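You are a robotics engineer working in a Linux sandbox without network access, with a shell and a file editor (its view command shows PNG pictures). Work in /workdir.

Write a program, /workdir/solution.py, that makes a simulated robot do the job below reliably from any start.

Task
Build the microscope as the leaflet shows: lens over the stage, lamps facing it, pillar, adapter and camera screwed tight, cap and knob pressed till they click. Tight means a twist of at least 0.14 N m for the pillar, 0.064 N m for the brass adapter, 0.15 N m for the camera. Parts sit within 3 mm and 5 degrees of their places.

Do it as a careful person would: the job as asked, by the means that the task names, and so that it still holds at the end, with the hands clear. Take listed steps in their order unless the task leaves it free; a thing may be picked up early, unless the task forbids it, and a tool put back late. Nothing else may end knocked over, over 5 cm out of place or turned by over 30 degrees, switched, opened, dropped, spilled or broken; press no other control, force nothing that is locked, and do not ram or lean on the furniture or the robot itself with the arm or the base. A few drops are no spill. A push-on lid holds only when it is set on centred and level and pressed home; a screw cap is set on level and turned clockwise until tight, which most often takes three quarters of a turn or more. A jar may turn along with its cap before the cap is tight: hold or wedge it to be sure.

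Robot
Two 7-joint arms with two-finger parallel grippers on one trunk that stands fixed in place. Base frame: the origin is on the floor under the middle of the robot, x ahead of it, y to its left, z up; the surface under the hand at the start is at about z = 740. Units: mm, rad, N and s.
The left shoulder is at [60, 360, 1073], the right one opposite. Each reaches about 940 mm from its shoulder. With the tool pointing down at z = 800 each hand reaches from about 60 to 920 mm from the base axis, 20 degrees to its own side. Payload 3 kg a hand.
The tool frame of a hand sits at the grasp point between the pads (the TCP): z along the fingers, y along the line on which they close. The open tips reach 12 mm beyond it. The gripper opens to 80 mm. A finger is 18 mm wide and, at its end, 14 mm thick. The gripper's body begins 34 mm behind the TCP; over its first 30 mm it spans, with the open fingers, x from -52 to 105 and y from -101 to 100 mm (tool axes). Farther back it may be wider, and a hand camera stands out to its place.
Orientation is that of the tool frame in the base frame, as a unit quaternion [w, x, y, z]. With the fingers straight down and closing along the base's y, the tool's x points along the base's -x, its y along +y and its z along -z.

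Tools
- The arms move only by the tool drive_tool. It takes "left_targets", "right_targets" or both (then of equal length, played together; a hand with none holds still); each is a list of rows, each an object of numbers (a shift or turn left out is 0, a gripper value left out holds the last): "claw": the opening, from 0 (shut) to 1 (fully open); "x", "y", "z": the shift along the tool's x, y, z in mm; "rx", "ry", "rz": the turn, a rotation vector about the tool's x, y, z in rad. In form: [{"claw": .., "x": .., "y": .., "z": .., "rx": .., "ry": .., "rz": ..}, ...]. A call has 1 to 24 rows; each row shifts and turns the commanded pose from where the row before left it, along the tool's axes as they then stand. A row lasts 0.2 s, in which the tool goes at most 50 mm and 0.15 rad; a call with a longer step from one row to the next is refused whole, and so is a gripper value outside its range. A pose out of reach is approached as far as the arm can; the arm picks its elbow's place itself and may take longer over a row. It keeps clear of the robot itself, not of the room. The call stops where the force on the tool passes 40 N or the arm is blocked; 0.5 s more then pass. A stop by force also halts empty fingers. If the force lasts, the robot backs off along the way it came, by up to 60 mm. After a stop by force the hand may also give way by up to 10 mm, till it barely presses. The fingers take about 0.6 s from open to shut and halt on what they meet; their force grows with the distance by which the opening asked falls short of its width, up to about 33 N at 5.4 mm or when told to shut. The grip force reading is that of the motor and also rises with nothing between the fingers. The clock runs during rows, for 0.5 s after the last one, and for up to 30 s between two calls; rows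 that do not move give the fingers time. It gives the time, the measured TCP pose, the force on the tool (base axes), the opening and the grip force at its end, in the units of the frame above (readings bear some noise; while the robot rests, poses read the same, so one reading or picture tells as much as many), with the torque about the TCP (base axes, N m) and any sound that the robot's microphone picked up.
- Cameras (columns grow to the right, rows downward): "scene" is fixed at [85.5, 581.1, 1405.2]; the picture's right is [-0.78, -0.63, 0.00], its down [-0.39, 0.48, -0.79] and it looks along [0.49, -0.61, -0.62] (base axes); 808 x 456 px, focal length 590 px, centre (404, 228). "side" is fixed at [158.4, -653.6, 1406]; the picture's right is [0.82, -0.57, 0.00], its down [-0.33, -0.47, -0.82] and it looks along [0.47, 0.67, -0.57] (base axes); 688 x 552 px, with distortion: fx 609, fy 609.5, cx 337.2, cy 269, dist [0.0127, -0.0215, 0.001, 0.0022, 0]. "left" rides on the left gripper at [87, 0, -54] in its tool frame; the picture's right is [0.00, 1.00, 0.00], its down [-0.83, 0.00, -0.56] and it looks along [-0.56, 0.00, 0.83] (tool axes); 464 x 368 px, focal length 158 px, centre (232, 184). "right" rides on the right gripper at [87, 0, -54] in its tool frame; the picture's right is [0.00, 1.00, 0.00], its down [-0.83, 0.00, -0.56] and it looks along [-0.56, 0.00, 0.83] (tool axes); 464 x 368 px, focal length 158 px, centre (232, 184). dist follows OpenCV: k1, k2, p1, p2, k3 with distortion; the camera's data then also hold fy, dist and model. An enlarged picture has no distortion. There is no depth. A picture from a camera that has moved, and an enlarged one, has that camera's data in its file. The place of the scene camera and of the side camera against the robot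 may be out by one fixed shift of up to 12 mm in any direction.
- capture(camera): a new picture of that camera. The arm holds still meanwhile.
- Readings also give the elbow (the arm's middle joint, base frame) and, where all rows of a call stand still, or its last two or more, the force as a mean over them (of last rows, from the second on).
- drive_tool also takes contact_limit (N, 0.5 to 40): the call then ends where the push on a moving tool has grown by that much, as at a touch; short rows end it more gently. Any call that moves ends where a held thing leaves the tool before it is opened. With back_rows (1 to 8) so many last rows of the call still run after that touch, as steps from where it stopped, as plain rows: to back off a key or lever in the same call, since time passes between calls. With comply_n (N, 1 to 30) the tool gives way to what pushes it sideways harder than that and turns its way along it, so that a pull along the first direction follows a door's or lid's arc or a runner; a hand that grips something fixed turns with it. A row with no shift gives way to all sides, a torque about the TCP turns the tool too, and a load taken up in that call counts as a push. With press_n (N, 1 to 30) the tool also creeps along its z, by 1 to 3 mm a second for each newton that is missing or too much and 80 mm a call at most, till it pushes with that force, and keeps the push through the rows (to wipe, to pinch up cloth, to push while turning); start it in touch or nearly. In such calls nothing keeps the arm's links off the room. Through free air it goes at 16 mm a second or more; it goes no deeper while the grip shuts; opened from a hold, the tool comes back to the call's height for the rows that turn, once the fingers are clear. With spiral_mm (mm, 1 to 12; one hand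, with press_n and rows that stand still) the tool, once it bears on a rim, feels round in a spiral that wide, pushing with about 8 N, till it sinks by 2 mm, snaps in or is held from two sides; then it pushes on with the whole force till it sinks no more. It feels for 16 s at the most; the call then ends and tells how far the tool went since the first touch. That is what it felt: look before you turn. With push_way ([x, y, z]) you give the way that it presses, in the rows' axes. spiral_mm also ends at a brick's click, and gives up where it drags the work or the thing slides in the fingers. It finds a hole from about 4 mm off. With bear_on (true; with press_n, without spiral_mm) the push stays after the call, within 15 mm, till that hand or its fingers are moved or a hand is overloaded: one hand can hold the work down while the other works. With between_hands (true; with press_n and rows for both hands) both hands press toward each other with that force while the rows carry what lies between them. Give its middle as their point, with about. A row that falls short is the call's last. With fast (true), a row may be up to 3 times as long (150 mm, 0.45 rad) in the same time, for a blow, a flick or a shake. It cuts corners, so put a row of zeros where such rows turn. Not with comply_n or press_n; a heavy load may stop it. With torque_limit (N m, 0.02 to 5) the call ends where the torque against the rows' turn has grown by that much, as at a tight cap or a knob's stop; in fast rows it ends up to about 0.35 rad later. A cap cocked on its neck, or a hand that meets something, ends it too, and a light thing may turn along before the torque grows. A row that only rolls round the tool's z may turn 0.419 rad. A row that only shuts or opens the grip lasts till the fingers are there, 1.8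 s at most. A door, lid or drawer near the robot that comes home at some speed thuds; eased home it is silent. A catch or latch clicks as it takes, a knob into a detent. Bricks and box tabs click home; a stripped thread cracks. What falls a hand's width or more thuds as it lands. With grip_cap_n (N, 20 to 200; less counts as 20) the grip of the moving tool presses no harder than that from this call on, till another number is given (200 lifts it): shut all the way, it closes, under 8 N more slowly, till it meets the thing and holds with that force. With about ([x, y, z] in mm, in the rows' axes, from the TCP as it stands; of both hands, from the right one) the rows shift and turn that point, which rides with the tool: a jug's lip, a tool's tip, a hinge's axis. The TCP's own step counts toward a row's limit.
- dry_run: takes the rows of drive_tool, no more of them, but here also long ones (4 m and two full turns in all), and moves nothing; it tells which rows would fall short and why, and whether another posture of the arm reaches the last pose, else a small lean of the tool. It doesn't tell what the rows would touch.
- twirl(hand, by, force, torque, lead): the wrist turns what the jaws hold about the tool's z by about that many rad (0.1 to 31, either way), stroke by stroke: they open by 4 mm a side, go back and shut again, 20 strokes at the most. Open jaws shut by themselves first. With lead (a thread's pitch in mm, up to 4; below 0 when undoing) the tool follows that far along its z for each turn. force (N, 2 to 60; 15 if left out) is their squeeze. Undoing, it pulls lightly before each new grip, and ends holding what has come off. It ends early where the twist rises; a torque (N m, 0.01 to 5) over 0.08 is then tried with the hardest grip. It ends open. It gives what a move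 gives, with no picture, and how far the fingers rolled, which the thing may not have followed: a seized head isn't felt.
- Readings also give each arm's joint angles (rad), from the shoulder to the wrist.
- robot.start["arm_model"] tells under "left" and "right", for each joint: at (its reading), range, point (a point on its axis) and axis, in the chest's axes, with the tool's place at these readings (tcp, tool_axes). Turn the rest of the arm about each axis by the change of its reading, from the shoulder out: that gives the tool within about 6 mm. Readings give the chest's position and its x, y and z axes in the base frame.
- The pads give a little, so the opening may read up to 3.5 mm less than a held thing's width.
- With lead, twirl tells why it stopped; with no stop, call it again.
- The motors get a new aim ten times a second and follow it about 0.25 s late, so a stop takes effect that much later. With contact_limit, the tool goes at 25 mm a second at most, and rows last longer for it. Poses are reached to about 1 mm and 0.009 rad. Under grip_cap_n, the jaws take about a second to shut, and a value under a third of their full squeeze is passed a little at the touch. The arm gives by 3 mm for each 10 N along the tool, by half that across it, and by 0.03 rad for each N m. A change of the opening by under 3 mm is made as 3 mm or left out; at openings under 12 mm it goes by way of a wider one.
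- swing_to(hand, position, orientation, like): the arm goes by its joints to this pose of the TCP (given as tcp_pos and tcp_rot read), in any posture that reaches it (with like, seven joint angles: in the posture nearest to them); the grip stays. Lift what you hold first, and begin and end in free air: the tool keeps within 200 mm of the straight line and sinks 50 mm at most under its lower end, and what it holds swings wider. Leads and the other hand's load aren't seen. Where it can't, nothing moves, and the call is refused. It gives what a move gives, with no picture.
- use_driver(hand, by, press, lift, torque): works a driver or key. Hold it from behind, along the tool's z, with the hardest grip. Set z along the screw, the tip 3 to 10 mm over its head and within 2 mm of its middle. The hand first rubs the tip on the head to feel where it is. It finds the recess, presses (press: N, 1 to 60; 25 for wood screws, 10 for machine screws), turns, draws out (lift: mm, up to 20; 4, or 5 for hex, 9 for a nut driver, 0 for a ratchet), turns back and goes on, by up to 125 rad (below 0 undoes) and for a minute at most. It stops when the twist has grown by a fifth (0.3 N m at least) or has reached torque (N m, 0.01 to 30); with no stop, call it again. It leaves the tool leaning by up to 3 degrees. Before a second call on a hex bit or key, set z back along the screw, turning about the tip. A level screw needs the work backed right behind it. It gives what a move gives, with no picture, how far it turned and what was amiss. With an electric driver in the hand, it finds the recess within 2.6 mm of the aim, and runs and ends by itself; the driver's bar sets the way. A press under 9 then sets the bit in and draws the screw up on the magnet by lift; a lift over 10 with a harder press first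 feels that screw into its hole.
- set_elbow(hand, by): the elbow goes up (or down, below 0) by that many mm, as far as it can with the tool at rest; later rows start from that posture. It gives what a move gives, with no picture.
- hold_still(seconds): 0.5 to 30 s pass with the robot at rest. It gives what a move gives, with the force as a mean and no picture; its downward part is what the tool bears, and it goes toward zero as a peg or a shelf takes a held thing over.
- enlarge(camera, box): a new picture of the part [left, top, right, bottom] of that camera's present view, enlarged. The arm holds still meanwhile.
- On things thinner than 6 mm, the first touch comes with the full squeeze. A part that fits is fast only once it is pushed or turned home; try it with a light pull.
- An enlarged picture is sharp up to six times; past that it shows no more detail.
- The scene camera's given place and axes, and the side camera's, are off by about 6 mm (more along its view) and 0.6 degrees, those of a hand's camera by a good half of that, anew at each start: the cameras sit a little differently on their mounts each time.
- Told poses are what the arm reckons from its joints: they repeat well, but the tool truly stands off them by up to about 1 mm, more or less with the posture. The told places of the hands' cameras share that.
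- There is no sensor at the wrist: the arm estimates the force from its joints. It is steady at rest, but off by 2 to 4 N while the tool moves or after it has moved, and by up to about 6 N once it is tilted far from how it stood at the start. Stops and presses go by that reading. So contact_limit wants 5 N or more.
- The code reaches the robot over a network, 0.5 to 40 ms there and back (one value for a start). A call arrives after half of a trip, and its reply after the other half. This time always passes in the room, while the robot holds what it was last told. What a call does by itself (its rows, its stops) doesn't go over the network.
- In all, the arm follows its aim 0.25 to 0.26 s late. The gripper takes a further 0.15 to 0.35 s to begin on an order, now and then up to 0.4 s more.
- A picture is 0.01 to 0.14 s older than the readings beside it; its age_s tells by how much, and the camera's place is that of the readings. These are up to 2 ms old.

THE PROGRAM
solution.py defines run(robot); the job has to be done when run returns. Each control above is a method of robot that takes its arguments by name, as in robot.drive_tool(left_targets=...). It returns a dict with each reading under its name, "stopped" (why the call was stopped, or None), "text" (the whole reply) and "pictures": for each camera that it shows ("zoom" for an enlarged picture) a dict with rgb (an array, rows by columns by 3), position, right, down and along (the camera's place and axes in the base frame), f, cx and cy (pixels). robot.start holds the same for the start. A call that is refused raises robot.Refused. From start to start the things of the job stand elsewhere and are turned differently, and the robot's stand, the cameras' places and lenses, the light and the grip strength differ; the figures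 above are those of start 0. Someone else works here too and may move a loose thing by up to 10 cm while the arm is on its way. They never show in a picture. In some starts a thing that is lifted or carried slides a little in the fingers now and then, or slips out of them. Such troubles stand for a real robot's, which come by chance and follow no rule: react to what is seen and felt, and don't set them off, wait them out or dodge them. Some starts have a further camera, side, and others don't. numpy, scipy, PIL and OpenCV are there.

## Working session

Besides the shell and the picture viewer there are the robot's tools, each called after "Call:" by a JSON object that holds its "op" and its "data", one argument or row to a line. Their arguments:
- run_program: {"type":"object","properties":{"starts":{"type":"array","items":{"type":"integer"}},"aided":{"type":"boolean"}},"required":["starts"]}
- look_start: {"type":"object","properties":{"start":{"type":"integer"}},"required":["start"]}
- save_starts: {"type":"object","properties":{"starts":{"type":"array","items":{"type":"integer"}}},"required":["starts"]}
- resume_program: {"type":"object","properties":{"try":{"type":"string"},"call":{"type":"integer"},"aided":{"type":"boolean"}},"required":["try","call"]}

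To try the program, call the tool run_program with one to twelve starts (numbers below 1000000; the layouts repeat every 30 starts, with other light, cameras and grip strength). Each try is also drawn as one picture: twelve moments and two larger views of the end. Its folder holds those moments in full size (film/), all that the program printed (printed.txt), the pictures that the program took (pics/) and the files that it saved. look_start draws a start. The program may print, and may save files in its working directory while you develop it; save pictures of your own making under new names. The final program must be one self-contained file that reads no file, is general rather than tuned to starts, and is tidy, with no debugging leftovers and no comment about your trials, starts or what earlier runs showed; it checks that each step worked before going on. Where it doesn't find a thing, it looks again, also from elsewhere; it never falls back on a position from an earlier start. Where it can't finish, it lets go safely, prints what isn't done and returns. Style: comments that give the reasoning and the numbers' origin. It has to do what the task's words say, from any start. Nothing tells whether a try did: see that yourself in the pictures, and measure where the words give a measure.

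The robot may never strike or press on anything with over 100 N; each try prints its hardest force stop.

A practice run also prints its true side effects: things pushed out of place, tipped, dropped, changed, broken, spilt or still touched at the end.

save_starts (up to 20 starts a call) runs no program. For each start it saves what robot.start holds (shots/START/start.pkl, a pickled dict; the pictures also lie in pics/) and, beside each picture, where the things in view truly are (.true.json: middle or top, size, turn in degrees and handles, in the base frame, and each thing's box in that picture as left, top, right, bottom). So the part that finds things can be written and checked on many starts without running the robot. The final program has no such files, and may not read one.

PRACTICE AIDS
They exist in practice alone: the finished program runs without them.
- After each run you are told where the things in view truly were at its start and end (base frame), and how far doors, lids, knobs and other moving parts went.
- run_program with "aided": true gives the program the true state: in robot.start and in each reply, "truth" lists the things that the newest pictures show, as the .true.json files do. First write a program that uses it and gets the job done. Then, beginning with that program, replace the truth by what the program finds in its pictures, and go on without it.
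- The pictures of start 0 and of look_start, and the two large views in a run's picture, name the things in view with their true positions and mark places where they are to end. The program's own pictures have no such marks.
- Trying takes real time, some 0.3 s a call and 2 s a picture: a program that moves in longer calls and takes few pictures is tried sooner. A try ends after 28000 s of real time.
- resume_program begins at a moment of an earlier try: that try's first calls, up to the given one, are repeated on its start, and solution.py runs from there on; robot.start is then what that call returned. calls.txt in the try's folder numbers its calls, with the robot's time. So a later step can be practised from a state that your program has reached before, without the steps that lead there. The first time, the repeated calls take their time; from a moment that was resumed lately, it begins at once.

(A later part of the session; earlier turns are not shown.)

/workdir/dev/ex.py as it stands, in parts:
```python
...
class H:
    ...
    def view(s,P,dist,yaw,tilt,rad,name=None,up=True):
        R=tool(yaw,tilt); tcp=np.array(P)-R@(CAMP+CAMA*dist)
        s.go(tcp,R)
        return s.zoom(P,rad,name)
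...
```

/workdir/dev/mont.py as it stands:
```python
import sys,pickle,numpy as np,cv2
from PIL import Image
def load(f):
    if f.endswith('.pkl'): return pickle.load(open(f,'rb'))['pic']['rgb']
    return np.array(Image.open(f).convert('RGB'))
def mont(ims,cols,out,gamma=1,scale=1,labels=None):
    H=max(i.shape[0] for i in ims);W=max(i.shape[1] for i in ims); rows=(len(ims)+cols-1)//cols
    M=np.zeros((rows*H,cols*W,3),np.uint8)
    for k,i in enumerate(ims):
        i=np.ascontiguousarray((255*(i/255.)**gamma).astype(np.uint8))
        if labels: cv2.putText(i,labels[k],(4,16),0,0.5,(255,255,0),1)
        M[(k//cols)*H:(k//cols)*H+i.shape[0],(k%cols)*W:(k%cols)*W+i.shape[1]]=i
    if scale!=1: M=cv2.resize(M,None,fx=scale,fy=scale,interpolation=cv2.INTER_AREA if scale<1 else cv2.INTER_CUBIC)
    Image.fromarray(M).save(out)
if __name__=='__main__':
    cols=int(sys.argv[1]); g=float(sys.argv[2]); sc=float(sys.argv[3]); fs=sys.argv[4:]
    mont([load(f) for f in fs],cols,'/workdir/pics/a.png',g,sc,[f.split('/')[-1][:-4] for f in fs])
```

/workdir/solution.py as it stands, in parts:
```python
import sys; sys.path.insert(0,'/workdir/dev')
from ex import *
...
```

```bash
cd /workdir; D=$(ls -d runs/* | tail -1); cat $D/log.txt; python3 dev/mont.py 4 0.7 1 $D/h{0,1,2,3}.pkl $D/f{0,1,2}.pkl
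```

```text
[ 519.7  115.8 1101.5] [ 0.66 -0.18 -0.4   2.35  1.1   1.01 -1.97] [-0.01 -1.    0.01]
go err right [ 520. -120. 1000.] [-1.5  1.6  0.5] [-0.01  0.    2.87]
go err right [ 520. -120. 1000.] [-2.9  1.9  0.7] [-0.    0.    1.29]
t 7.308020353317261
0.3 [0.1 0.  0. ] [-2.8  1.9  0.7] [ 0.7  1.  -0.9] 20.2 [    4.29     4.29 -1291.4 ]
0.3 [-0.1  0.   0. ] [-2.9  1.9  0.7] [ 0.7  0.9 -0.7] 20.9 [    4.29     4.29 -1291.4 ]
0.3 [ 0.2  0.2 -0.3] [-2.7  2.1  0.4] [ 0.3  0.4 -1.2] 21.7 [    2.15     2.15 -1291.4 ]
0.3 [-0.6  1.1  0.2] [-3.3  3.2  0.6] [ 0.2  0.4 -1.1] 22.4 [    4.29     4.29 -1291.4 ]
-0.3 [ 0.1 -0.1  0.1] [-3.2  3.1  0.7] [ 0.1  0.4 -1.1] 23.2 [    4.29     4.29 -1291.4 ]
-0.3 [ 0.4 -1.1  0. ] [-2.8  2.   0.7] [ 0.2  0.2 -1.1] 23.9 [    4.29     4.29 -1291.4 ]
-0.3 [-0.2  0.2  0.2] [-3.   2.2  0.9] [ 0.5  0.3 -0.5] 24.7 [    2.15     2.15 -1291.4 ]
-0.3 [ 0.2 -0.1 -0.2] [-2.8  2.1  0.7] [ 0.4  0.2 -0.6] 25.4 [    2.15     2.15 -1291.4 ]
1 [0. 0. 0.] [-2.8  2.1  0.7] [ 0.5  0.3 -0.6] 26.2 [    2.15     2.15 -1291.4 ]
1 [-0.4  0.9 -0.2] [-3.2  3.   0.5] [ 0.7  0.  -0.2] 26.9 [    2.15     2.15 -1291.4 ]
-1 [-0.1  0.1  0. ] [-3.3  3.1  0.5] [ 0.8  0.1 -0.4] 27.7 [    2.15     2.15 -1291.4 ]
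-1 [ 0.8 -1.5  0.2] [-2.5  1.6  0.7] [ 0.6  0.1 -0.7] 28.4 [    4.29     4.29 -1291.4 ]
0 [ 0.  -0.1 -0.1] [-2.5  1.5  0.6] [ 0.5  0.2 -0.8] 29.2 [    4.29     4.29 -1291.4 ]
0 [0.  0.1 0. ] [-2.5  1.6  0.6] [ 0.4  0.1 -0.7] 29.9 [    4.29     4.29 -1291.4 ]
5 [-1.7  4.9 -0.2] [-4.2  6.5  0.4] [-0.1  0.1 -0.2] 30.7 [    2.15     2.15 -1292.6 ]
0 [0.  0.  0.3] [-4.2  6.5  0.7] [-0.1  0.4 -0.1] 31.4 [    4.29     4.29 -1291.4 ]
-5 [ 1.8 -4.7  0.4] [-2.4  1.8  1.1] [ 0.   0.7 -0.3] 32.2 [    4.29     4.29 -1291.4 ]
0 [ 0.   0.  -0.2] [-2.4  1.8  0.9] [ 0.2  0.7 -0.4] 32.9 [    2.15     2.15 -1291.4 ]
t 4.5010457038879395
(40, 0, 0) [-11.2  39.4  -0.5] [-13.6  41.2   0.4] [ 0.1  0.5 -0.6] 33.8
    [-13.5  40.8   0.3] [ 0.2  0.4 -0.8]
(-40, 0, 0) [ 10.8 -39.3   0.4] [-2.7  1.5  0.7] [ 0.9 -0.2 -0.7] 35.8
    [-2.4  1.3  0.6] [ 1.1 -0.3 -0.6]
(0, 40, 0) [7.2 4.7 0.2] [4.8 6.  0.8] [-0.1  0.3 -0.6] 37.6
    [4.9 5.5 1. ] [-0.4  0.3 -0.6]
(0, -40, 0) [-38.4 -10.5  -0.4] [-33.5  -5.    0.6] [ 0.3 -0.1 -0.8] 39.3
    [-33.6  -5.1   0.9] [ 0.3  0.2 -0.3]
(0, 0, 40) [  0.3   0.3 -39.8] [-33.3  -4.8 -38.9] [ 0.6  0.4 -0.3] 41.1
    [-33.4  -4.6 -38.9] [ 0.5  0.7 -0.6]
(0, 0, -40) [ 0.2 -0.1 40. ] [-33.2  -4.7   1.1] [-0.6  0.3 -0.7] 42.9
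    [-33.2  -4.5   0.8] [-0.8  0.3 -0.5]
(0, 0, 40) [  0.2   0.  -40.2] [-33.   -4.5 -39.4] [ 0.5  0.8 -1.4] 44.7
    [-33.1  -4.6 -39.2] [ 0.7  0.6 -1.3]
(0, 0, -40) [ 0.  -0.4 39.9] [-33.1  -5.    0.7] [ 0.3 -0.1 -0.5] 46.5
    [-33.4  -4.7   0.6] [ 0.   0.  -0.3]
t 4.498222827911377
```

View /workdir/pics/a.png

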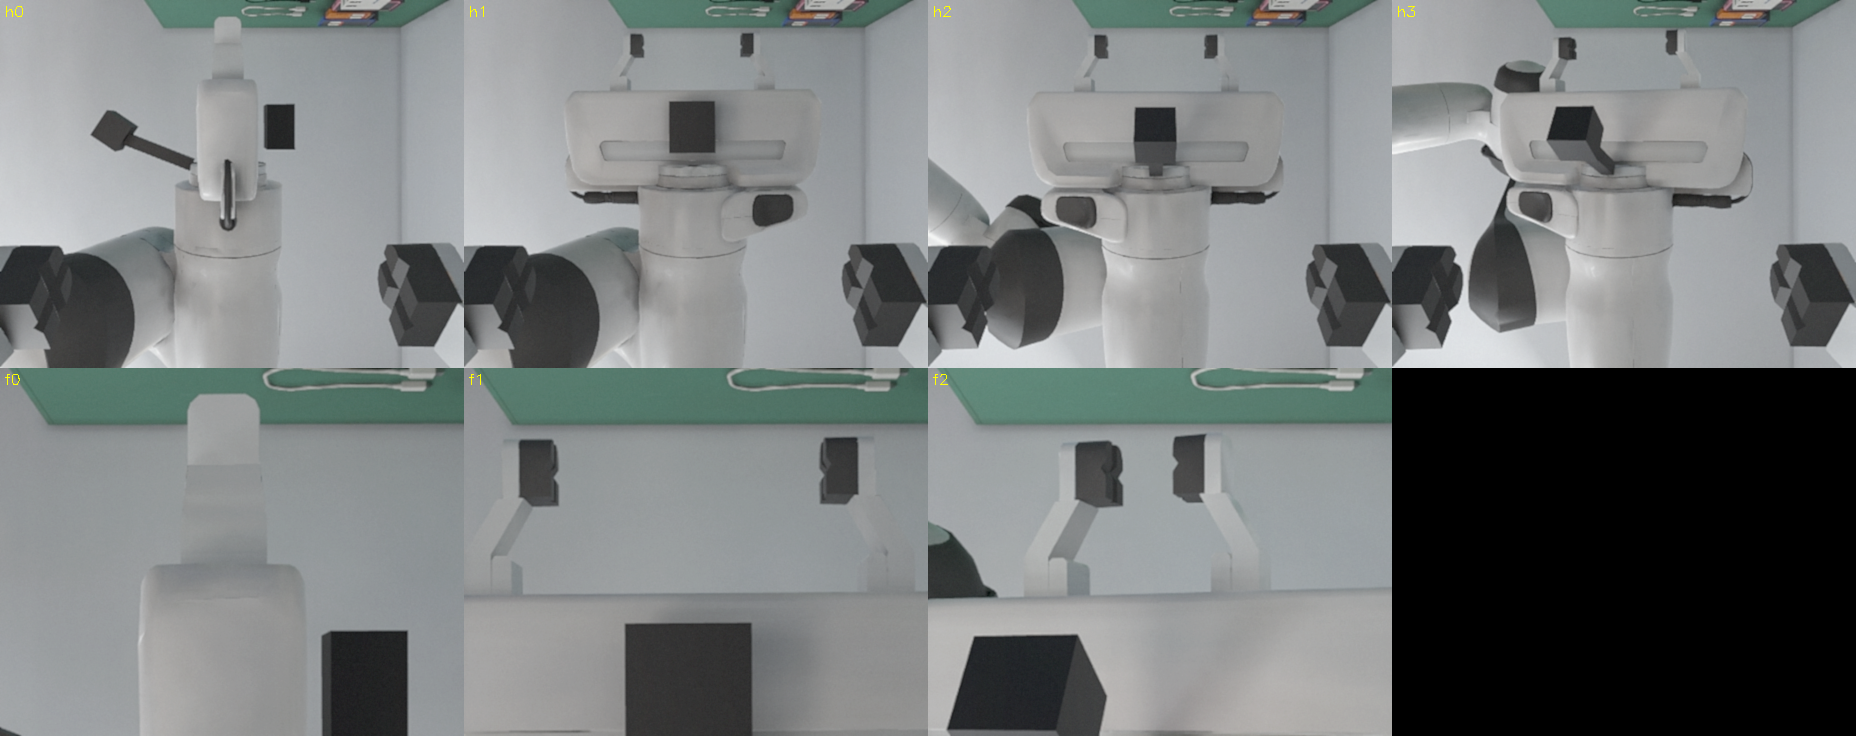

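```bash
cd /workdir; cat >> dev/mont.py <<'E'
def rect(pic,o,a,b,ra,rb,res,grid=10,gamma=0.7):
    """resample a picture on the plane o+u*a+v*b, with a grid"""
    u=np.arange(ra[0],ra[1],res); v=np.arange(rb[1],rb[0],-res)
    P=np.array(o,float)+u[None,:,None]*np.array(a,float)+v[:,None,None]*np.array(b,float)-pic['position']
    z=P@pic['along']; x=pic['cx']+pic['f']*(P@pic['right'])/z-0.5; y=pic['cy']+pic['f']*(P@pic['down'])/z-0.5
    im=cv2.remap(pic['rgb'],x.astype('f4'),y.astype('f4'),cv2.INTER_CUBIC)
    im=(255*(im/255.)**gamma).astype('u1'); ov=im.copy()
    for g in range(int(np.ceil(ra[0]/grid))*grid,int(ra[1]),grid):
        c=int(round((g-ra[0])/res)); cv2.line(ov,(c,0),(c,im.shape[0]),(255,0,0) if g==0 else (255,255,0),1)
    for g in range(int(np.ceil(rb[0]/grid))*grid,int(rb[1]),grid):
        c=int(round((rb[1]-g)/res)); cv2.line(ov,(0,c),(im.shape[1],c),(255,0,0) if g==0 else (255,255,0),1)
    im=cv2.addWeighted(im,0.65,ov,0.35,0)
    for g in range(int(np.ceil(ra[0]/grid/2))*grid*2,int(ra[1]),grid*2): cv2.putText(im,str(g),(int((g-ra[0])/res)-8,10),0,0.35,(255,0,255),1)
    for g in range(int(np.ceil(rb[0]/grid/2))*grid*2,int(rb[1]),grid*2): cv2.putText(im,str(g),(0,int((rb[1]-g)/res)+3),0,0.35,(255,0,255),1)
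    return im
E
python3 - <<'E'
import sys; sys.path.insert(0,'dev')
from mont import *
D='runs/008_start2/'
def g(n,r,ax,ra,rb,res,grid):
    pic=pickle.load(open(D+n+'.pkl','rb'))['pic']; p,R,q=pickle.load(open(D+r+'_r.pkl','rb'))
    return rect(pic,p,R[:,ax],-R[:,2],ra,rb,res,grid)
mont([g('h0','h0',0,(-130,130),(-30,230),0.5,10),g('h1','h1',1,(-130,130),(-30,230),0.5,10),g('f1','h1',1,(-78,78),(-25,60),0.3,5)],3,'pics/a.png')
E
```

```text
(no output)
```

View /workdir/pics/a.png

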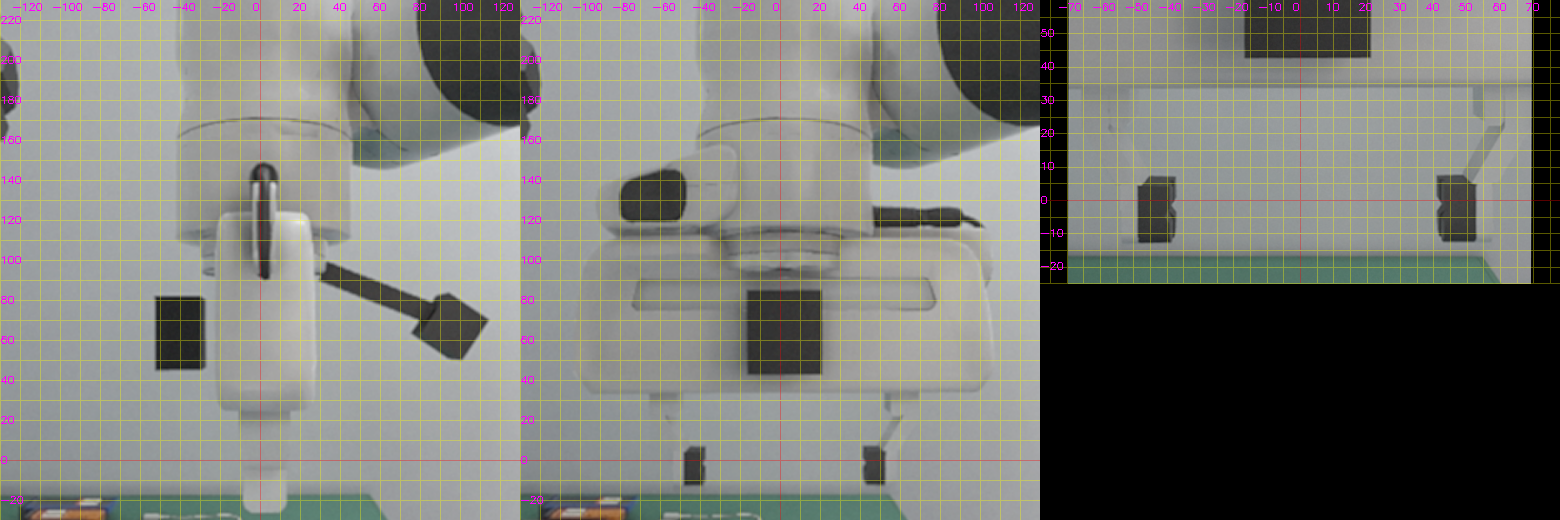

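```bash
cd /workdir; mkdir -p src; cat > src/a_geom.py <<'E'
import math
import re

import cv2
import numpy as np
from scipy.spatial.transform import Rotation

# ----------------------------------------------------------------------------
# Geometry. Poses are 4 x 4 matrices; lengths are mm, angles rad unless named.
# ----------------------------------------------------------------------------

X, Y, Z = np.eye(3)
DEG = math.pi / 180


def unit(v):
    v = np.asarray(v, float)
    return v / np.maximum(np.linalg.norm(v, axis=-1, keepdims=True), 1e-12)


def turn(vector):
    """Rotation matrix of a rotation vector."""
    return cv2.Rodrigues(np.asarray(vector, float))[0]


def turn_vector(matrix):
    return Rotation.from_matrix(matrix).as_rotvec()


def pose(position=(0, 0, 0), rotation=None):
    out = np.eye(4)
    out[:3, 3] = position
    if rotation is not None:
        out[:3, :3] = rotation
    return out


def inverse(t):
    return pose(-t[:3, :3].T @ t[:3, 3], t[:3, :3].T)


def apply(t, points):
    return np.asarray(points, float) @ t[:3, :3].T + t[:3, 3]


def shifted(t, shift):
    """The pose moved by a vector given in the base's axes."""
    return pose(t[:3, 3] + shift, t[:3, :3])


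def angle_between(a, b):
    return math.acos(float(np.clip(unit(a) @ unit(b), -1, 1)))


def shortest_turn(a, b):
    """The least rotation that takes direction a to direction b."""
    axis = np.cross(a, b)
    if np.linalg.norm(axis) < 1e-9:
        axis = np.cross(a, X if abs(unit(a)[0]) < 0.9 else Y)
    return turn(unit(axis) * angle_between(a, b))


def wrap(angle, period=2 * math.pi):
    return (angle + period / 2) % period - period / 2


def heading(v):
    return math.atan2(v[1], v[0])


def pose_gap(a, b):
    """Distance and angle between two poses."""
    return (float(np.linalg.norm(a[:3, 3] - b[:3, 3])),
            float(np.linalg.norm(turn_vector(a[:3, :3].T @ b[:3, :3]))))
E
cat > src/b_solids.py <<'E'
# ----------------------------------------------------------------------------
# Solids. One description of each part serves the picture search (coloured
# surface points), the fine fit (edges) and the clearance checks (distance).
# ----------------------------------------------------------------------------

SKIN = 0.25  # solids are shrunk by this for sight lines, so that they don't hide their own edges


def slab(origin, ray, low, high):
    """Stretch of each ray (0 at the origin, 1 at its end) between two parallel planes."""
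    ray = np.where(np.abs(ray) < 1e-9, 1e-9, ray)
    a, b = (low - origin) / ray, (high - origin) / ray
    return np.minimum(a, b), np.maximum(a, b)


def circle(count):
    a = (np.arange(count) + 0.5) * 2 * math.pi / count
    return np.stack([np.cos(a), np.sin(a), 0 * a], 1)


def spread(low, high, step):
    count = max(1, round((high - low) / step))
    return low + (np.arange(count) + 0.5) * (high - low) / count


def edge_rows(point, tangent, normal_a, normal_b, fillet):
    """Edge samples as rows: point, tangent, the two faces' normals, fillet radius.

    Of a rounded edge the fillet's centre line is kept, from which the outline
    follows for any direction of view.
    """
    point, tangent, normal_a, normal_b = np.broadcast_arrays(point, tangent, normal_a, normal_b)
    return np.column_stack([point - fillet * (normal_a + normal_b), tangent, normal_a, normal_b,
                            np.full(len(point), float(fillet))])


class Cylinder:
    """A cylinder along its frame's z; with a bore, a tube. A bore with a floor is a cup."""

    def __init__(self, diameter, z0, z1, colour, bore=0.0, fillet=0.0, frame=None, top=None):
        self.r, self.z0, self.z1, self.bore = diameter / 2, z0, z1, bore / 2
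        self.colour, self.top, self.fillet = colour, top or colour, fillet
        self.frame = np.eye(4) if frame is None else frame
        self.back = inverse(self.frame)

    def edges(self, eye, step):
        rows = []
        for radius, side, fillet in ((self.r, 1, self.fillet), (self.bore, -1, 0.0)):
            if radius:
                out = circle(max(16, round(2 * math.pi * round(radius) / step)))
                for z, face in ((self.z0, -Z), (self.z1, Z)):
                    rows.append(edge_rows(out * radius + z * Z, np.cross(Z, out), side * out, face, fillet))
        reach = math.hypot(eye[0], eye[1])
        if reach > self.r * 1.05:
            z = spread(0, 1, step / max(1, round(self.z1 - self.z0)))
            z = self.z0 + self.fillet + z * (self.z1 - self.z0 - 2 * self.fillet)
            for side in (1, -1):
                a = heading(eye) + side * math.acos(self.r / reach)
                out = np.array([math.cos(a), math.sin(a), 0])
                lean = 0.01 * unit([eye[0], eye[1], 0])
                rows.append(edge_rows(out * self.r + z[:, None] * Z, Z, out + lean, out - lean, 0.0))
        return np.vstack(rows)

    def hides(self, origin, ray):
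        t0, t1 = slab(origin[:, 2], ray[:, 2], self.z0 + SKIN, self.z1 - SKIN)
        o, d = origin[:, :2], ray[:, :2]
        a = np.maximum((d * d).sum(1), 1e-9)
        b = (o * d).sum(1) / a
        radius = self.r - SKIN - 0.3 * self.fillet
        root = b * b - ((o * o).sum(1) - radius ** 2) / a
        half = np.sqrt(np.maximum(root, 0))
        t0 = np.maximum(np.maximum(t0, -b - half), 0)
        t1 = np.minimum(np.minimum(t1, -b + half), 1)
        hit = (root > 0) & (t1 > t0)
        if self.bore:
            widest = np.maximum(np.linalg.norm(o + t0[:, None] * d, axis=1),
                                np.linalg.norm(o + t1[:, None] * d, axis=1))
            hit &= widest > self.bore + SKIN
        return hit

    def distance(self, p):
        radial = np.hypot(p[..., 0], p[..., 1])
        a = np.maximum(radial - self.r, self.bore - radial) if self.bore else radial - self.r
        b = np.maximum(self.z0 - p[..., 2], p[..., 2] - self.z1)
        return np.hypot(np.maximum(a, 0), np.maximum(b, 0)) + np.minimum(np.maximum(a, b), 0)

    def surface(self, step):
        """Patches as (points, normals, area of each, colour)."""
        out = circle(max(8, round(2 * math.pi * self.r / step)))
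        z = spread(self.z0, self.z1, step)
        side = (out[None] * self.r + z[:, None, None] * Z).reshape(-1, 3)
        patches = [(side, np.tile(out, (len(z), 1)),
                    2 * math.pi * self.r * (self.z1 - self.z0) / len(side), self.colour)]
        ring = np.vstack([circle(max(4, round(2 * math.pi * r / step))) * r
                          for r in spread(self.bore, self.r, step)])
        area = math.pi * (self.r ** 2 - self.bore ** 2) / len(ring)
        for z, face, colour in ((self.z0, -Z, self.colour), (self.z1, Z, self.top)):
            patches.append((ring + z * Z, np.tile(face, (len(ring), 1)), area, colour))
        return patches


class Box:
    """A box given by its spans; with a hole, a square tube along z."""

    def __init__(self, xs, ys, zs, colour, fillet=0.0, hole=0.0, corner=0.0, frame=None):
        spans = np.array([xs, ys, zs], float)
        self.half = (spans[:, 1] - spans[:, 0]) / 2
        self.colour, self.fillet, self.hole, self.corner = colour, fillet, hole / 2, corner
        self.frame = (np.eye(4) if frame is None else frame) @ pose(spans.mean(1))
        self.back = inverse(self.frame)

    def edges(self, eye, step):
        rows, axes = [], np.eye(3)
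        for k in range(3):
            if k == 2 and self.corner:
                continue
            i, j = (k + 1) % 3, (k + 2) % 3
            length = self.half[k] - max(self.fillet, self.corner)
            along = spread(-1, 1, step / max(1, round(length)))[:, None] * length * axes[k]
            for a in (axes[i], -axes[i]):
                for b in (axes[j], -axes[j]):
                    rows.append(edge_rows(along + (a + b) * self.half, axes[k], a, b, self.fillet))
        if self.hole:
            for out in (X, Y, -X, -Y):
                along = spread(-0.8, 0.8, 0.4)[:, None] * self.hole * np.cross(Z, out)
                rows.append(edge_rows(along + out * self.hole + self.half[2] * Z, np.cross(Z, out), -out, Z, 0.0))
        return np.vstack(rows)

    def hides(self, origin, ray):
        half = self.half - SKIN - 0.3 * self.fillet
        t0, t1 = slab(origin, ray, -half, half)
        return np.minimum(t1.min(1), 1) > np.maximum(t0.max(1), 0)

    def distance(self, p):
        d = np.abs(p) - self.half
        return np.linalg.norm(np.maximum(d, 0), axis=-1) + np.minimum(d.max(-1), 0)

    def surface(self, step):
        patches, axes = [], np.eye(3)
        for k in range(3):
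            i, j = (k + 1) % 3, (k + 2) % 3
            grid = (spread(-self.half[i], self.half[i], step)[:, None, None] * axes[i]
                    + spread(-self.half[j], self.half[j], step)[None, :, None] * axes[j]).reshape(-1, 3)
            area = 4 * self.half[i] * self.half[j] / len(grid)
            for face in (axes[k], -axes[k]):
                patches.append((grid + face * self.half, np.tile(face, (len(grid), 1)), area, self.colour))
        return patches


class Model:
    """A rigid body made of solids, with printed circles as (centre, diameter) on faces that look up."""

    def __init__(self, solids, marks=(), round_=False):
        self.solids, self.marks, self.round = solids, marks, round_
        self._surfaces = {}
        points = self.surface(4.0)[0]
        self.middle = (points.min(0) + points.max(0)) / 2
        self.radius = float(np.linalg.norm(points - self.middle, axis=1).max())

    def distance(self, points):
        return np.min([s.distance(apply(s.back, points)) for s in self.solids], axis=0)

    def hides(self, points, eye):
        hidden = np.zeros(len(points), bool)
        for s in self.solids:
            origin = apply(s.back, points)
            hidden |= s.hides(origin, apply(s.back, eye) - origin)
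        return hidden

    def surface(self, step):
        """Outer surface as points, normals, areas and colours."""
        if step not in self._surfaces:
            patches = [(apply(s.frame, p), n @ s.frame[:3, :3].T, np.full(len(p), a), np.full(len(p), c))
                       for s in self.solids for p, n, a, c in s.surface(step)]
            columns = [np.concatenate(column) for column in zip(*patches)]
            outer = self.distance(columns[0] + 0.3 * columns[1]) > 0.1
            self._surfaces[step] = [column[outer] for column in columns]
        return self._surfaces[step]

    def edges(self, eye, step):
        """Edge samples for an eye: points, tangents, which of them show, and which are outline."""
        rows = []
        for s in self.solids:
            e = s.edges(apply(s.back, eye), step)
            e[:, :12] = (e[:, :12].reshape(-1, 3) @ s.frame[:3, :3].T).reshape(-1, 12)
            e[:, :3] += s.frame[:3, 3]
            rows.append(e)
        for centre, diameter in self.marks:
            out = circle(max(12, round(math.pi * round(diameter) / step)))
            rows.append(edge_rows(out * diameter / 2 + centre, np.cross(Z, out), Z, Z, 0.0))
        e = np.vstack(rows)
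        point, tangent, a, b, fillet = e[:, :3], e[:, 3:6], e[:, 6:9], e[:, 9:12], e[:, 12]
        sight = unit(eye - point)
        faces_a, faces_b = (a * sight).sum(1) > 0, (b * sight).sum(1) > 0
        outline = faces_a != faces_b
        across = unit(np.cross(tangent, sight))
        across *= np.sign((across * (a + b)).sum(1))[:, None]
        point = point + fillet[:, None] * np.where(outline[:, None], across, unit(a + b))
        # Inside the outline a rounded edge is only a soft shade and can't be measured.
        shows = (outline | (faces_a & (fillet < 0.7))) & ~self.hides(point, eye)
        return point, tangent, shows, outline
E
cat > dev/fit0.py <<'E'
"""offline shape measuring"""
import sys,pickle,glob
exec(open('/workdir/src/a_geom.py').read()); exec(open('/workdir/src/b_solids.py').read())
sys.path.insert(0,'/workdir/dev'); from mont import mont
np.set_printoptions(precision=2,suppress=True,linewidth=200)
class V:
    def __init__(s,pic,cal=None):
        s.T0=pose(pic['position'],Rotation.from_matrix(np.column_stack([pic['right'],pic['down'],pic['along']])).as_matrix())
        s.f,s.c=pic['f'],np.array([pic['cx'],pic['cy']])-0.5; s.rgb=pic['rgb']
        s.im=cv2.GaussianBlur(np.sqrt(s.rgb.astype('f4')/255),(0,0),0.8); s.set(cal)
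    def set(s,cal):
        s.T=s.T0 if cal is None else s.T0@pose(cal[:3],turn(cal[3:]))
    def proj(s,P):
        q=(P-s.T[:3,3])@s.T[:3,:3]; return s.c+s.f*q[...,:2]/q[...,2:], q[...,2]
def match(v,P,Tn,rng,minc=0.012):
    uv,z=v.proj(P); uv2,_=v.proj(P+0.1*Tn); t=unit(uv2-uv); n=np.stack([-t[:,1],t[:,0]],1)
    s=v.f/z; K=int(np.clip(np.ceil(rng*np.median(s)),3,40)); k=np.arange(-K-1,K+2)
    prof=0
    for o in (-2,-1,0,1,2):
        g=(uv+o*t)[:,None]+k[None,:,None]*n[:,None]
        prof=prof+cv2.remap(v.im,g[...,0].astype('f4'),g[...,1].astype('f4'),cv2.INTER_LINEAR,borderMode=cv2.BORDER_REPLICATE)/5
    g=np.linalg.norm(prof[:,2:]-prof[:,:-2],axis=2)/2
    pk=np.zeros_like(g); pk[:,1:-1]=(g[:,1:-1]>=g[:,2:])&(g[:,1:-1]>=g[:,:-2])
    sc=np.sqrt(g)*pk*np.exp(-0.5*(k[1:-1]/(0.7*K))**2); i=np.clip(sc.argmax(1),1,2*K-1); r=np.arange(len(i))
    a,b,c=g[r,i-1],g[r,i],g[r,i+1]; off=i-K+np.clip(0.5*(a-c)/np.minimum(a-2*b+c,-1e-9),-.5,.5)
    H,W=v.im.shape[:2]
    ok=(b>minc)&(sc.max(1)>0)&(uv[:,0]>3)&(uv[:,0]<W-4)&(uv[:,1]>3)&(uv[:,1]<H-4)
    return uv+off[:,None]*n,n,ok,s,b
def solve(build,p0,free,views,T,cal=None,fitcal=False,rngs=(4,3,2,1.5,1,1,0.7,0.7),prior=(100,100,100,1,1,1),step=1.5):
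    p=dict(p0); cal=np.zeros(6) if cal is None else cal.copy(); T0=T.copy(); x=np.zeros(6)
    def Tof(x): return pose(T0[:3,3]+x[:3],turn(x[3:])@T0[:3,:3])
    for rng in rngs:
        m=build(p); ms={k:build({**p,k:p[k]+1e-3}) for k in free}; T=Tof(x); J=[];R=[];Wt=[]
        for v in views:
            v.set(cal); eye=apply(inverse(T),v.T[:3,3]); P,Tn,sh,ol=m.edges(eye,step)
            tgt,n,ok,s,b=match(v,apply(T,P[sh]),Tn[sh]@T[:3,:3].T,rng)
            f=lambda Pw:((v.proj(Pw)[0]-tgt)*n).sum(1)/s
            r=f(apply(T,P[sh])); cols=[]
            for k in range(6):
                d=np.zeros(6); d[k]=1e-4; cols.append((f(apply(Tof(x+d),P[sh]))-r)/1e-4)
            for k in free:
                P2=ms[k].edges(eye,step)[0]
                cols.append((f(apply(T,P2[sh]))-r)/1e-3 if len(P2)==len(P) else 0*r)
            if fitcal:
                for k in range(6):
                    d=np.zeros(6); d[k]=1e-4; v.set(cal+d); cols.append((f(apply(T,P[sh]))-r)/1e-4)
                v.set(cal)
            J.append(np.array(cols).T[ok]);R.append(r[ok]);Wt.append(np.minimum(b[ok]/0.04,1))
        J=np.vstack(J);R=np.concatenate(R);Wt=np.concatenate(Wt)
        pw=np.r_[1/np.array(prior,float),[0.3]*len(free),([0.2]*3+[100]*3) if fitcal else []]
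        pr=np.r_[x,[p[k]-p0[k] for k in free],cal if fitcal else []]
        d=np.zeros(J.shape[1])
        for it in range(5):
            w=Wt/(1+((R+J@d)/(0.25*rng))**2)**2
            d=-np.linalg.solve(J.T@(J*w[:,None])+np.diag(pw**2),J.T@(w*R)+pw**2*pr)
        x+=d[:6]
        for i,k in enumerate(free): p[k]+=d[6+i]
        if fitcal: cal+=d[-6:]
    for v in views: v.set(cal)
    print('n',len(R),'med',np.median(np.abs(R)).round(3),'T',Tof(x)[:3,3],np.degrees(x[3:]),'cal',cal[:3],np.degrees(cal[3:]))
    print({k:round(float(p[k]),2) for k in free})
    return p,Tof(x),cal
def draw(v,m,T,step=1.5,up=1,im=None):
    if im is None: im=cv2.resize((255*(v.rgb/255.)**0.7).astype('u1'),None,fx=up,fy=up,interpolation=cv2.INTER_CUBIC)
    P,Tn,sh,ol=m.edges(apply(inverse(T),v.T[:3,3]),step); uv=(v.proj(apply(T,P[sh]))[0]+0.5)*up-0.5
    for q in uv: cv2.circle(im,(int(q[0]*16),int(q[1]*16)),10,(255,0,255),-1,cv2.LINE_AA,4)
    return im
def lv(D,n,ks=range(5),cal=None): return [V(pickle.load(open(f'{D}/{n}_{k}.pkl','rb'))['pic'],cal) for k in ks]
E
cat > dev/m1.py <<'E'
exec(open('/workdir/dev/fit0.py').read())
def foot(p):
    S=[Box((p['x0'],p['x1']),(-p['w'],p['w']),(-p['t'],0),0,fillet=p['fl'],corner=10),
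       Cylinder(p['bd'],0,p['bh'],0,frame=pose((p['px'],0,0))),Cylinder(p['sd'],p['bh'],p['sh'],0,frame=pose((p['px'],0,0))),
       Cylinder(p['kd'],p['nh'],p['kh'],0,frame=pose((p['kx'],p['ky'],0)))]
    for s in (1,-1): S.append(Box((-p['so'],p['so']),(s*p['sy']-p['so'],s*p['sy']+p['so']),(0,p['sz']),0,hole=p['ho']))
    return Model(S,[((0,0,0),p['rd'])])
p=dict(x0=-66,x1=122,w=74,t=16,fl=1,bd=38,bh=3,px=90,sd=10,sh=16,kd=6,nh=2,kh=10,kx=-48,ky=54,so=12,sy=61,sz=15,ho=12,rd=58.6)
vs=lv('runs/007_start15','foot')
T=pose((508-28,35,764))
_,T,cal=solve(foot,p,[],vs,T,fitcal=True,rngs=(6,5,4,3,3),prior=(100,100,100,1e-4,1e-4,1))
p,T,cal=solve(foot,p,[k for k in p if k not in('fl','nh')],vs,T,cal,fitcal=True,prior=(100,100,100,1e-4,1e-4,1))
np.save('dev/cal15r.npy',cal)
mont([draw(v,foot(p),T,2,up=2) for v in vs[1:5]],2,'pics/a.png')
E
python3 dev/m1.py
```

```text
n 4502 med 0.325 T [479.68  35.35 762.89] [-0.    0.   -0.94] cal [ 1.31 -0.61  6.74] [ 0.33 -0.39  0.65]
{}
n 4535 med 0.117 T [479.55  35.36 763.02] [-0.    0.   -0.06] cal [ 1.68 -0.55  2.95] [ 0.35 -0.46  0.62]
{'x0': -67.31, 'x1': 123.57, 'w': 75.35, 't': 16.22, 'bd': 37.81, 'bh': 3.36, 'px': 90.47, 'sd': 9.33, 'sh': 15.18, 'kd': 4.9, 'kh': 10.11, 'kx': -48.79, 'ky': 54.16, 'so': 10.92, 'sy': 60.28, 'sz': 14.86, 'ho': 10.63, 'rd': 59.38}
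```

View /workdir/pics/a.png

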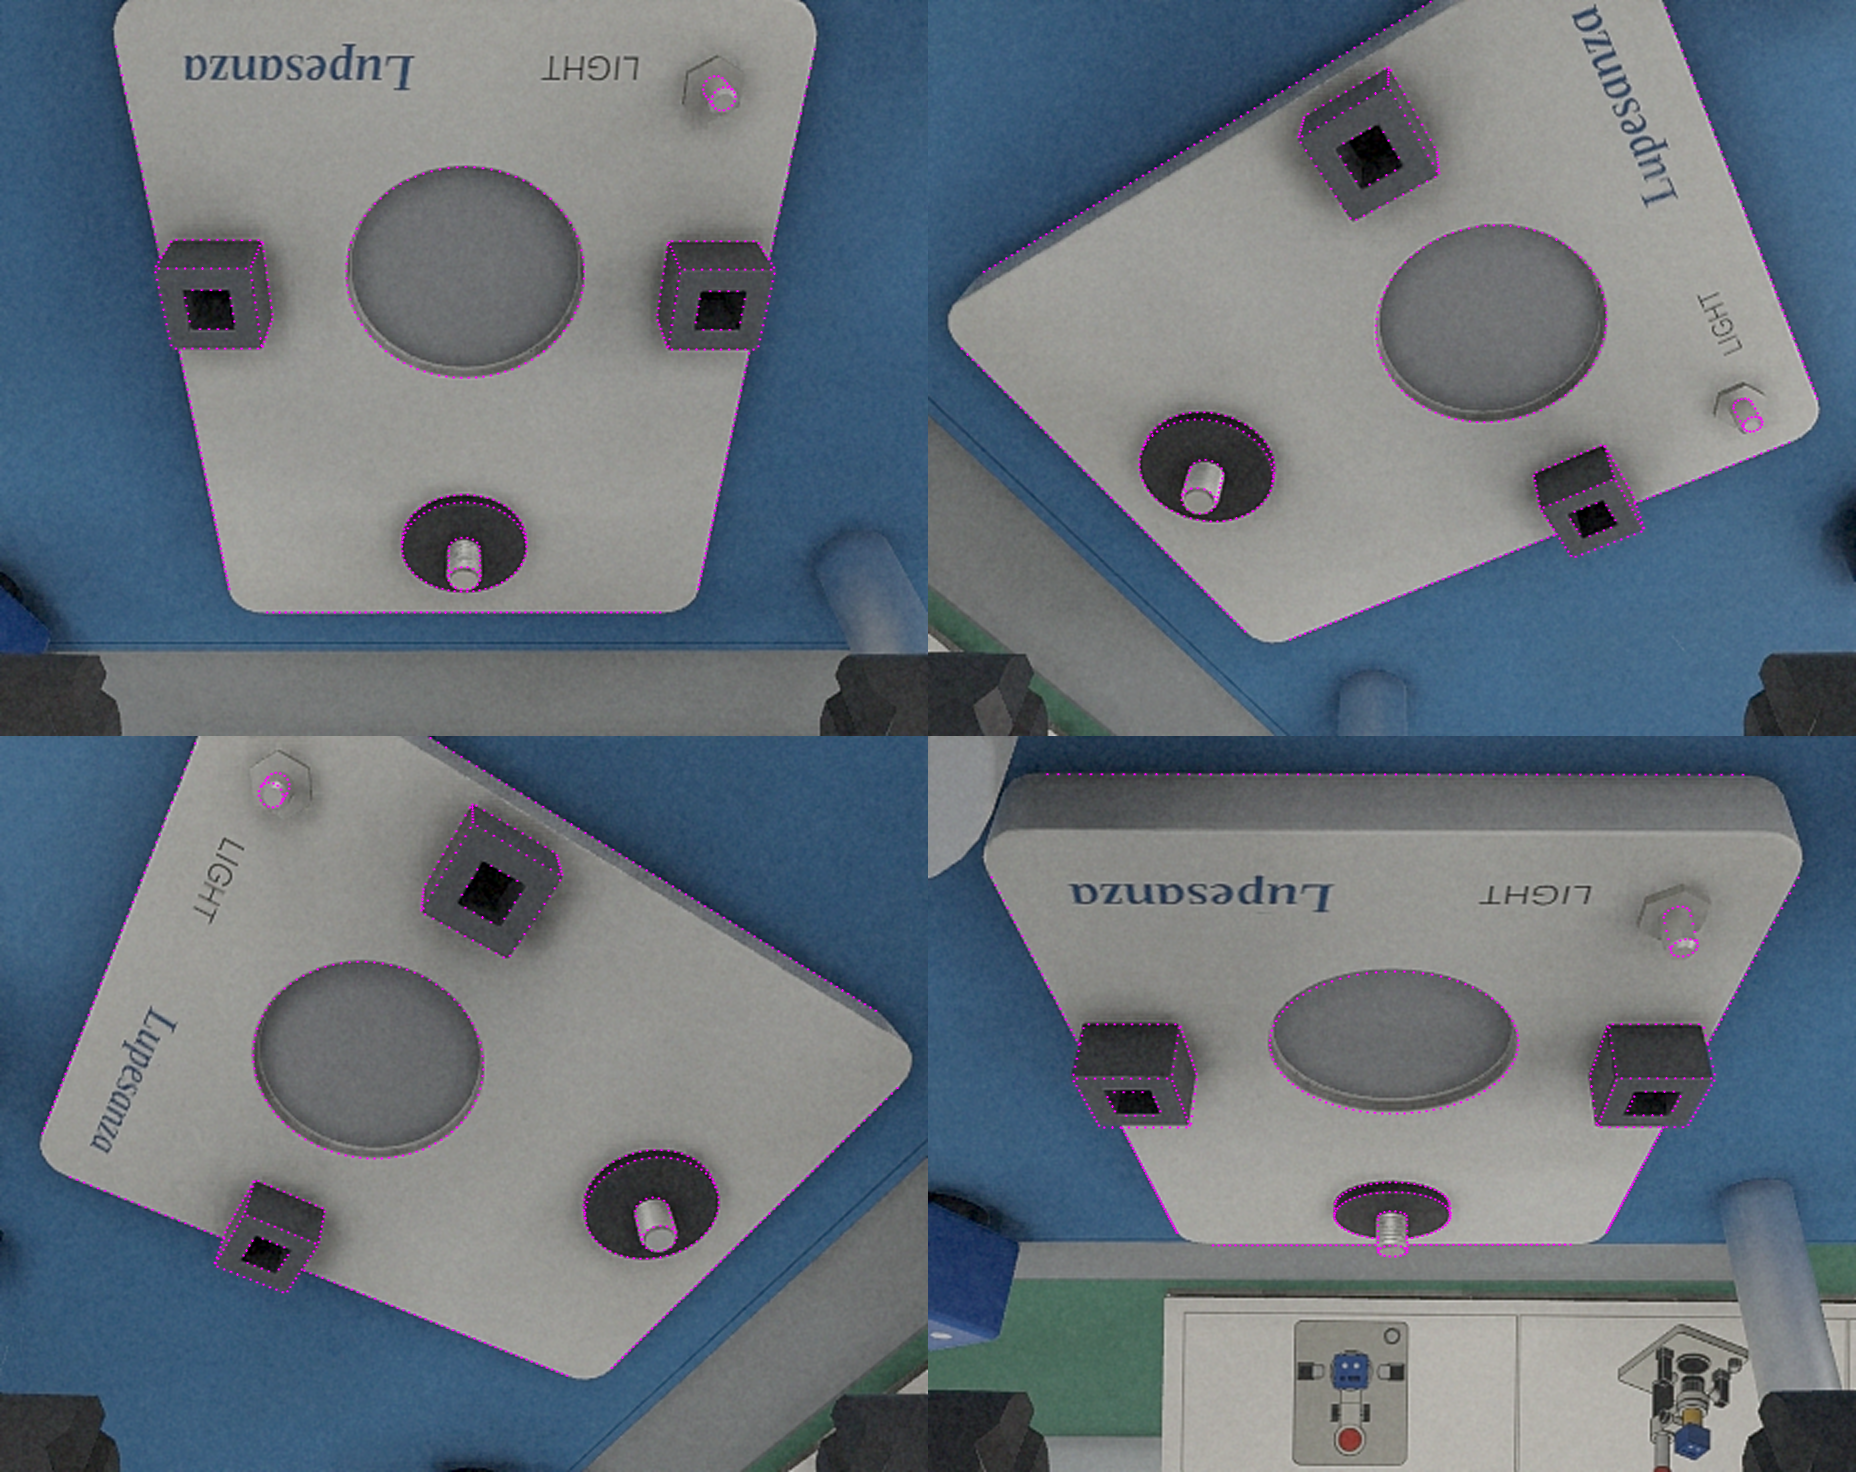

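```bash
cd /workdir; cat > dev/m2.py <<'E'
exec(open('/workdir/dev/m1.py').read().split("vs=lv")[0])
D='runs/007_start15'
p.update({'x0': -67, 'x1': 123, 'w': 75, 't': 16, 'bd': 37.81, 'bh': 3.36, 'px': 90, 'sd': 9.33, 'sh': 15.18, 'kd': 4.9, 'kh': 10.11, 'kx': -48.79, 'ky': 54.16, 'so': 10.92, 'sy': 60, 'sz': 14.86, 'ho': 10.63, 'rd': 59.38})
vs=lv(D,'foot'); T=pose((479.5,35.3,763)); cal=np.load('dev/cal15r.npy')
p,T,cal=solve(foot,p,[k for k in p if k not in('fl','nh','px','sy')],vs,T,cal,fitcal=True,prior=(100,100,100,1e-4,1e-4,1),rngs=(2,1.5,1,1,1,1))
np.save('dev/cal15r.npy',cal)
out=[]
def go(n,build,p,free,T,cal,prior=(100,100,100,1,1,1),fitcal=False,show=(1,4)):
    vs=lv(D,n,cal=cal); print('==',n)
    _,T,cal=solve(build,p,[],vs,T,cal,prior=prior,rngs=(5,4,3,2),fitcal=fitcal)
    p,T,cal=solve(build,p,free,vs,T,cal,prior=prior,rngs=(3,2,2,1.5,1,1,.7,.7),fitcal=fitcal)
    for k in show: out.append(draw(vs[k],build(p),T,1.5)[:,30:-30])
    return T,cal
def lamp(p):
    H=pose((p['hx'],0,p['hz']),turn(Y*p['ha']*DEG))
    return Model([Box((-p['a'],p['a']),(-p['b'],p['b']),(p['pl'],61),0,fillet=p['fl']),Box((-p['p'],p['p']),(-p['p'],p['p']),(p['z0'],p['pl']),0),Cylinder(p['hd'],-22,0,0,frame=H)])
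pl=dict(a=8,b=8,pl=13,fl=1.2,p=5,z0=0,hx=20,hz=41,ha=125,hd=17)
R=turn(Z*(-34+90)*DEG*0+Z*125*DEG)
for yaw in (-34,):
    R=turn(Z*yaw*DEG); T=pose(np.array([338,-202,740.])-R@[8,0,0],R)
    go('lamp2',lamp,pl,['a','b','pl','hx','hz','ha','hd','p'],T,cal,show=(0,2))
def cam(p): return Model([Box((-p['a'],p['a']),(-p['a'],p['a']),(p['z'],46),0,fillet=p['fl']),Cylinder(p['d'],0,p['z'],0)],[((p['wx'],p['wy'],46),p['wd']),((-p['wx'],p['wy'],46),p['wd']),((p['kx'],p['ky'],46),p['kd'])])
go('camera',cam,dict(a=22,z=10,fl=2.5,d=34,wx=8,wy=-8,wd=7,kx=11,ky=9,kd=7.5),['a','z','d','wx','wy','wd','kx','ky','kd','fl'],pose((611,-134,748),turn(Z*115*DEG)),cal)
def lens(p): return Model([Cylinder(p['d0'],0,p['z0'],0),Cylinder(p['d1'],p['z0'],p['z1'],0),Cylinder(p['d2'],p['z1'],p['z2'],0),Cylinder(p['d3'],p['z2'],73,0)],[((0,0,73),p['d4'])])
go('lens',lens,dict(d0=36,z0=14,d1=38,z1=55,d2=50,z2=66,d3=25,d4=20),['d0','z0','d1','z1','d2','z2','d3','d4'],pose((352,-26,748)),cal,prior=(100,100,100,1e-4,1e-4,1e-4))
def ad(p): return Model([Cylinder(p['d0'],p['zb'],p['z0'],0),Cylinder(p['d1'],p['z0'],36,0,bore=p['d2'])])
R=turn(X*19*DEG)
go('adapter',ad,dict(d0=34,z0=29,d1=25,d2=19,zb=0),['d0','z0','d1','d2','zb'],pose(np.array([595,-288,762])-R@[0,0,18],R),cal)
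go('cap',lambda p:Model([Cylinder(p['d'],0,p['h'],0,fillet=p['fl'])]),dict(d=30,h=14,fl=1.5),['d','h','fl'],pose((596,-201,748)),cal,prior=(100,100,100,1e-4,1e-4,1e-4))
mont(out,5,'pics/a.png')
E
python3 dev/m2.py
```

```text
n 4529 med 0.115 T [479.69  35.42 762.9 ] [-0.    0.   -1.11] cal [ 1.93 -0.55  4.14] [ 0.35 -0.53  0.72]
{'x0': -67.02, 'x1': 123.05, 'w': 75.02, 't': 15.96, 'bd': 37.58, 'bh': 3.45, 'sd': 9.28, 'sh': 15.17, 'kd': 4.86, 'kh': 10.25, 'kx': -48.57, 'ky': 53.88, 'so': 10.87, 'sz': 14.86, 'ho': 10.56, 'rd': 59.13}
== lamp2
n 693 med 0.562 T [ 330.3  -198.33  740.94] [-1.44 -0.76  0.73] cal [ 1.93 -0.55  4.14] [ 0.35 -0.53  0.72]
{}
n 609 med 0.2 T [ 330.42 -196.98  739.17] [ 1.51  0.84 -2.97] cal [ 1.93 -0.55  4.14] [ 0.35 -0.53  0.72]
{'a': 8.45, 'b': 8.76, 'pl': 13.0, 'hx': 19.54, 'hz': 43.65, 'ha': 125.05, 'hd': 17.0, 'p': 4.14}
== camera
n 994 med 0.366 T [ 610.35 -133.44  746.76] [ 0.23  0.54 -0.9 ] cal [ 1.93 -0.55  4.14] [ 0.35 -0.53  0.72]
{}
n 851 med 0.174 T [ 610.16 -133.33  746.9 ] [-0.39  0.1  -0.09] cal [ 1.93 -0.55  4.14] [ 0.35 -0.53  0.72]
{'a': 21.84, 'z': 10.0, 'd': 33.78, 'wx': 8.02, 'wy': -8.01, 'wd': 6.74, 'kx': 10.31, 'ky': 9.64, 'kd': 7.14, 'fl': 2.5}
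== lens
n 1680 med 0.524 T [350.68 -25.44 747.62] [ 0. -0.  0.] cal [ 1.93 -0.55  4.14] [ 0.35 -0.53  0.72]
{}
n 1229 med 0.241 T [350.28 -25.51 747.11] [-0. -0. -0.] cal [ 1.93 -0.55  4.14] [ 0.35 -0.53  0.72]
{'d0': 35.59, 'z0': 15.11, 'd1': 39.62, 'z1': 55.69, 'd2': 49.82, 'z2': 67.09, 'd3': 25.0, 'd4': 19.68}
== adapter
n 1318 med 0.358 T [ 594.29 -281.97  744.72] [-0.19 -0.73  0.18] cal [ 1.93 -0.55  4.14] [ 0.35 -0.53  0.72]
{}
n 1124 med 0.202 T [ 594.24 -281.52  744.43] [0.11 0.31 0.13] cal [ 1.93 -0.55  4.14] [ 0.35 -0.53  0.72]
{'d0': 33.79, 'z0': 29.86, 'd1': 25.0, 'd2': 18.05, 'zb': 0.76}
== cap
n 387 med 0.382 T [ 595.03 -200.34  745.74] [-0.  0.  0.] cal [ 1.93 -0.55  4.14] [ 0.35 -0.53  0.72]
{}
n 321 med 0.233 T [ 594.83 -200.42  745.75] [-0. -0. -0.] cal [ 1.93 -0.55  4.14] [ 0.35 -0.53  0.72]
{'d': 30.01, 'h': 14.04, 'fl': 1.61}
```

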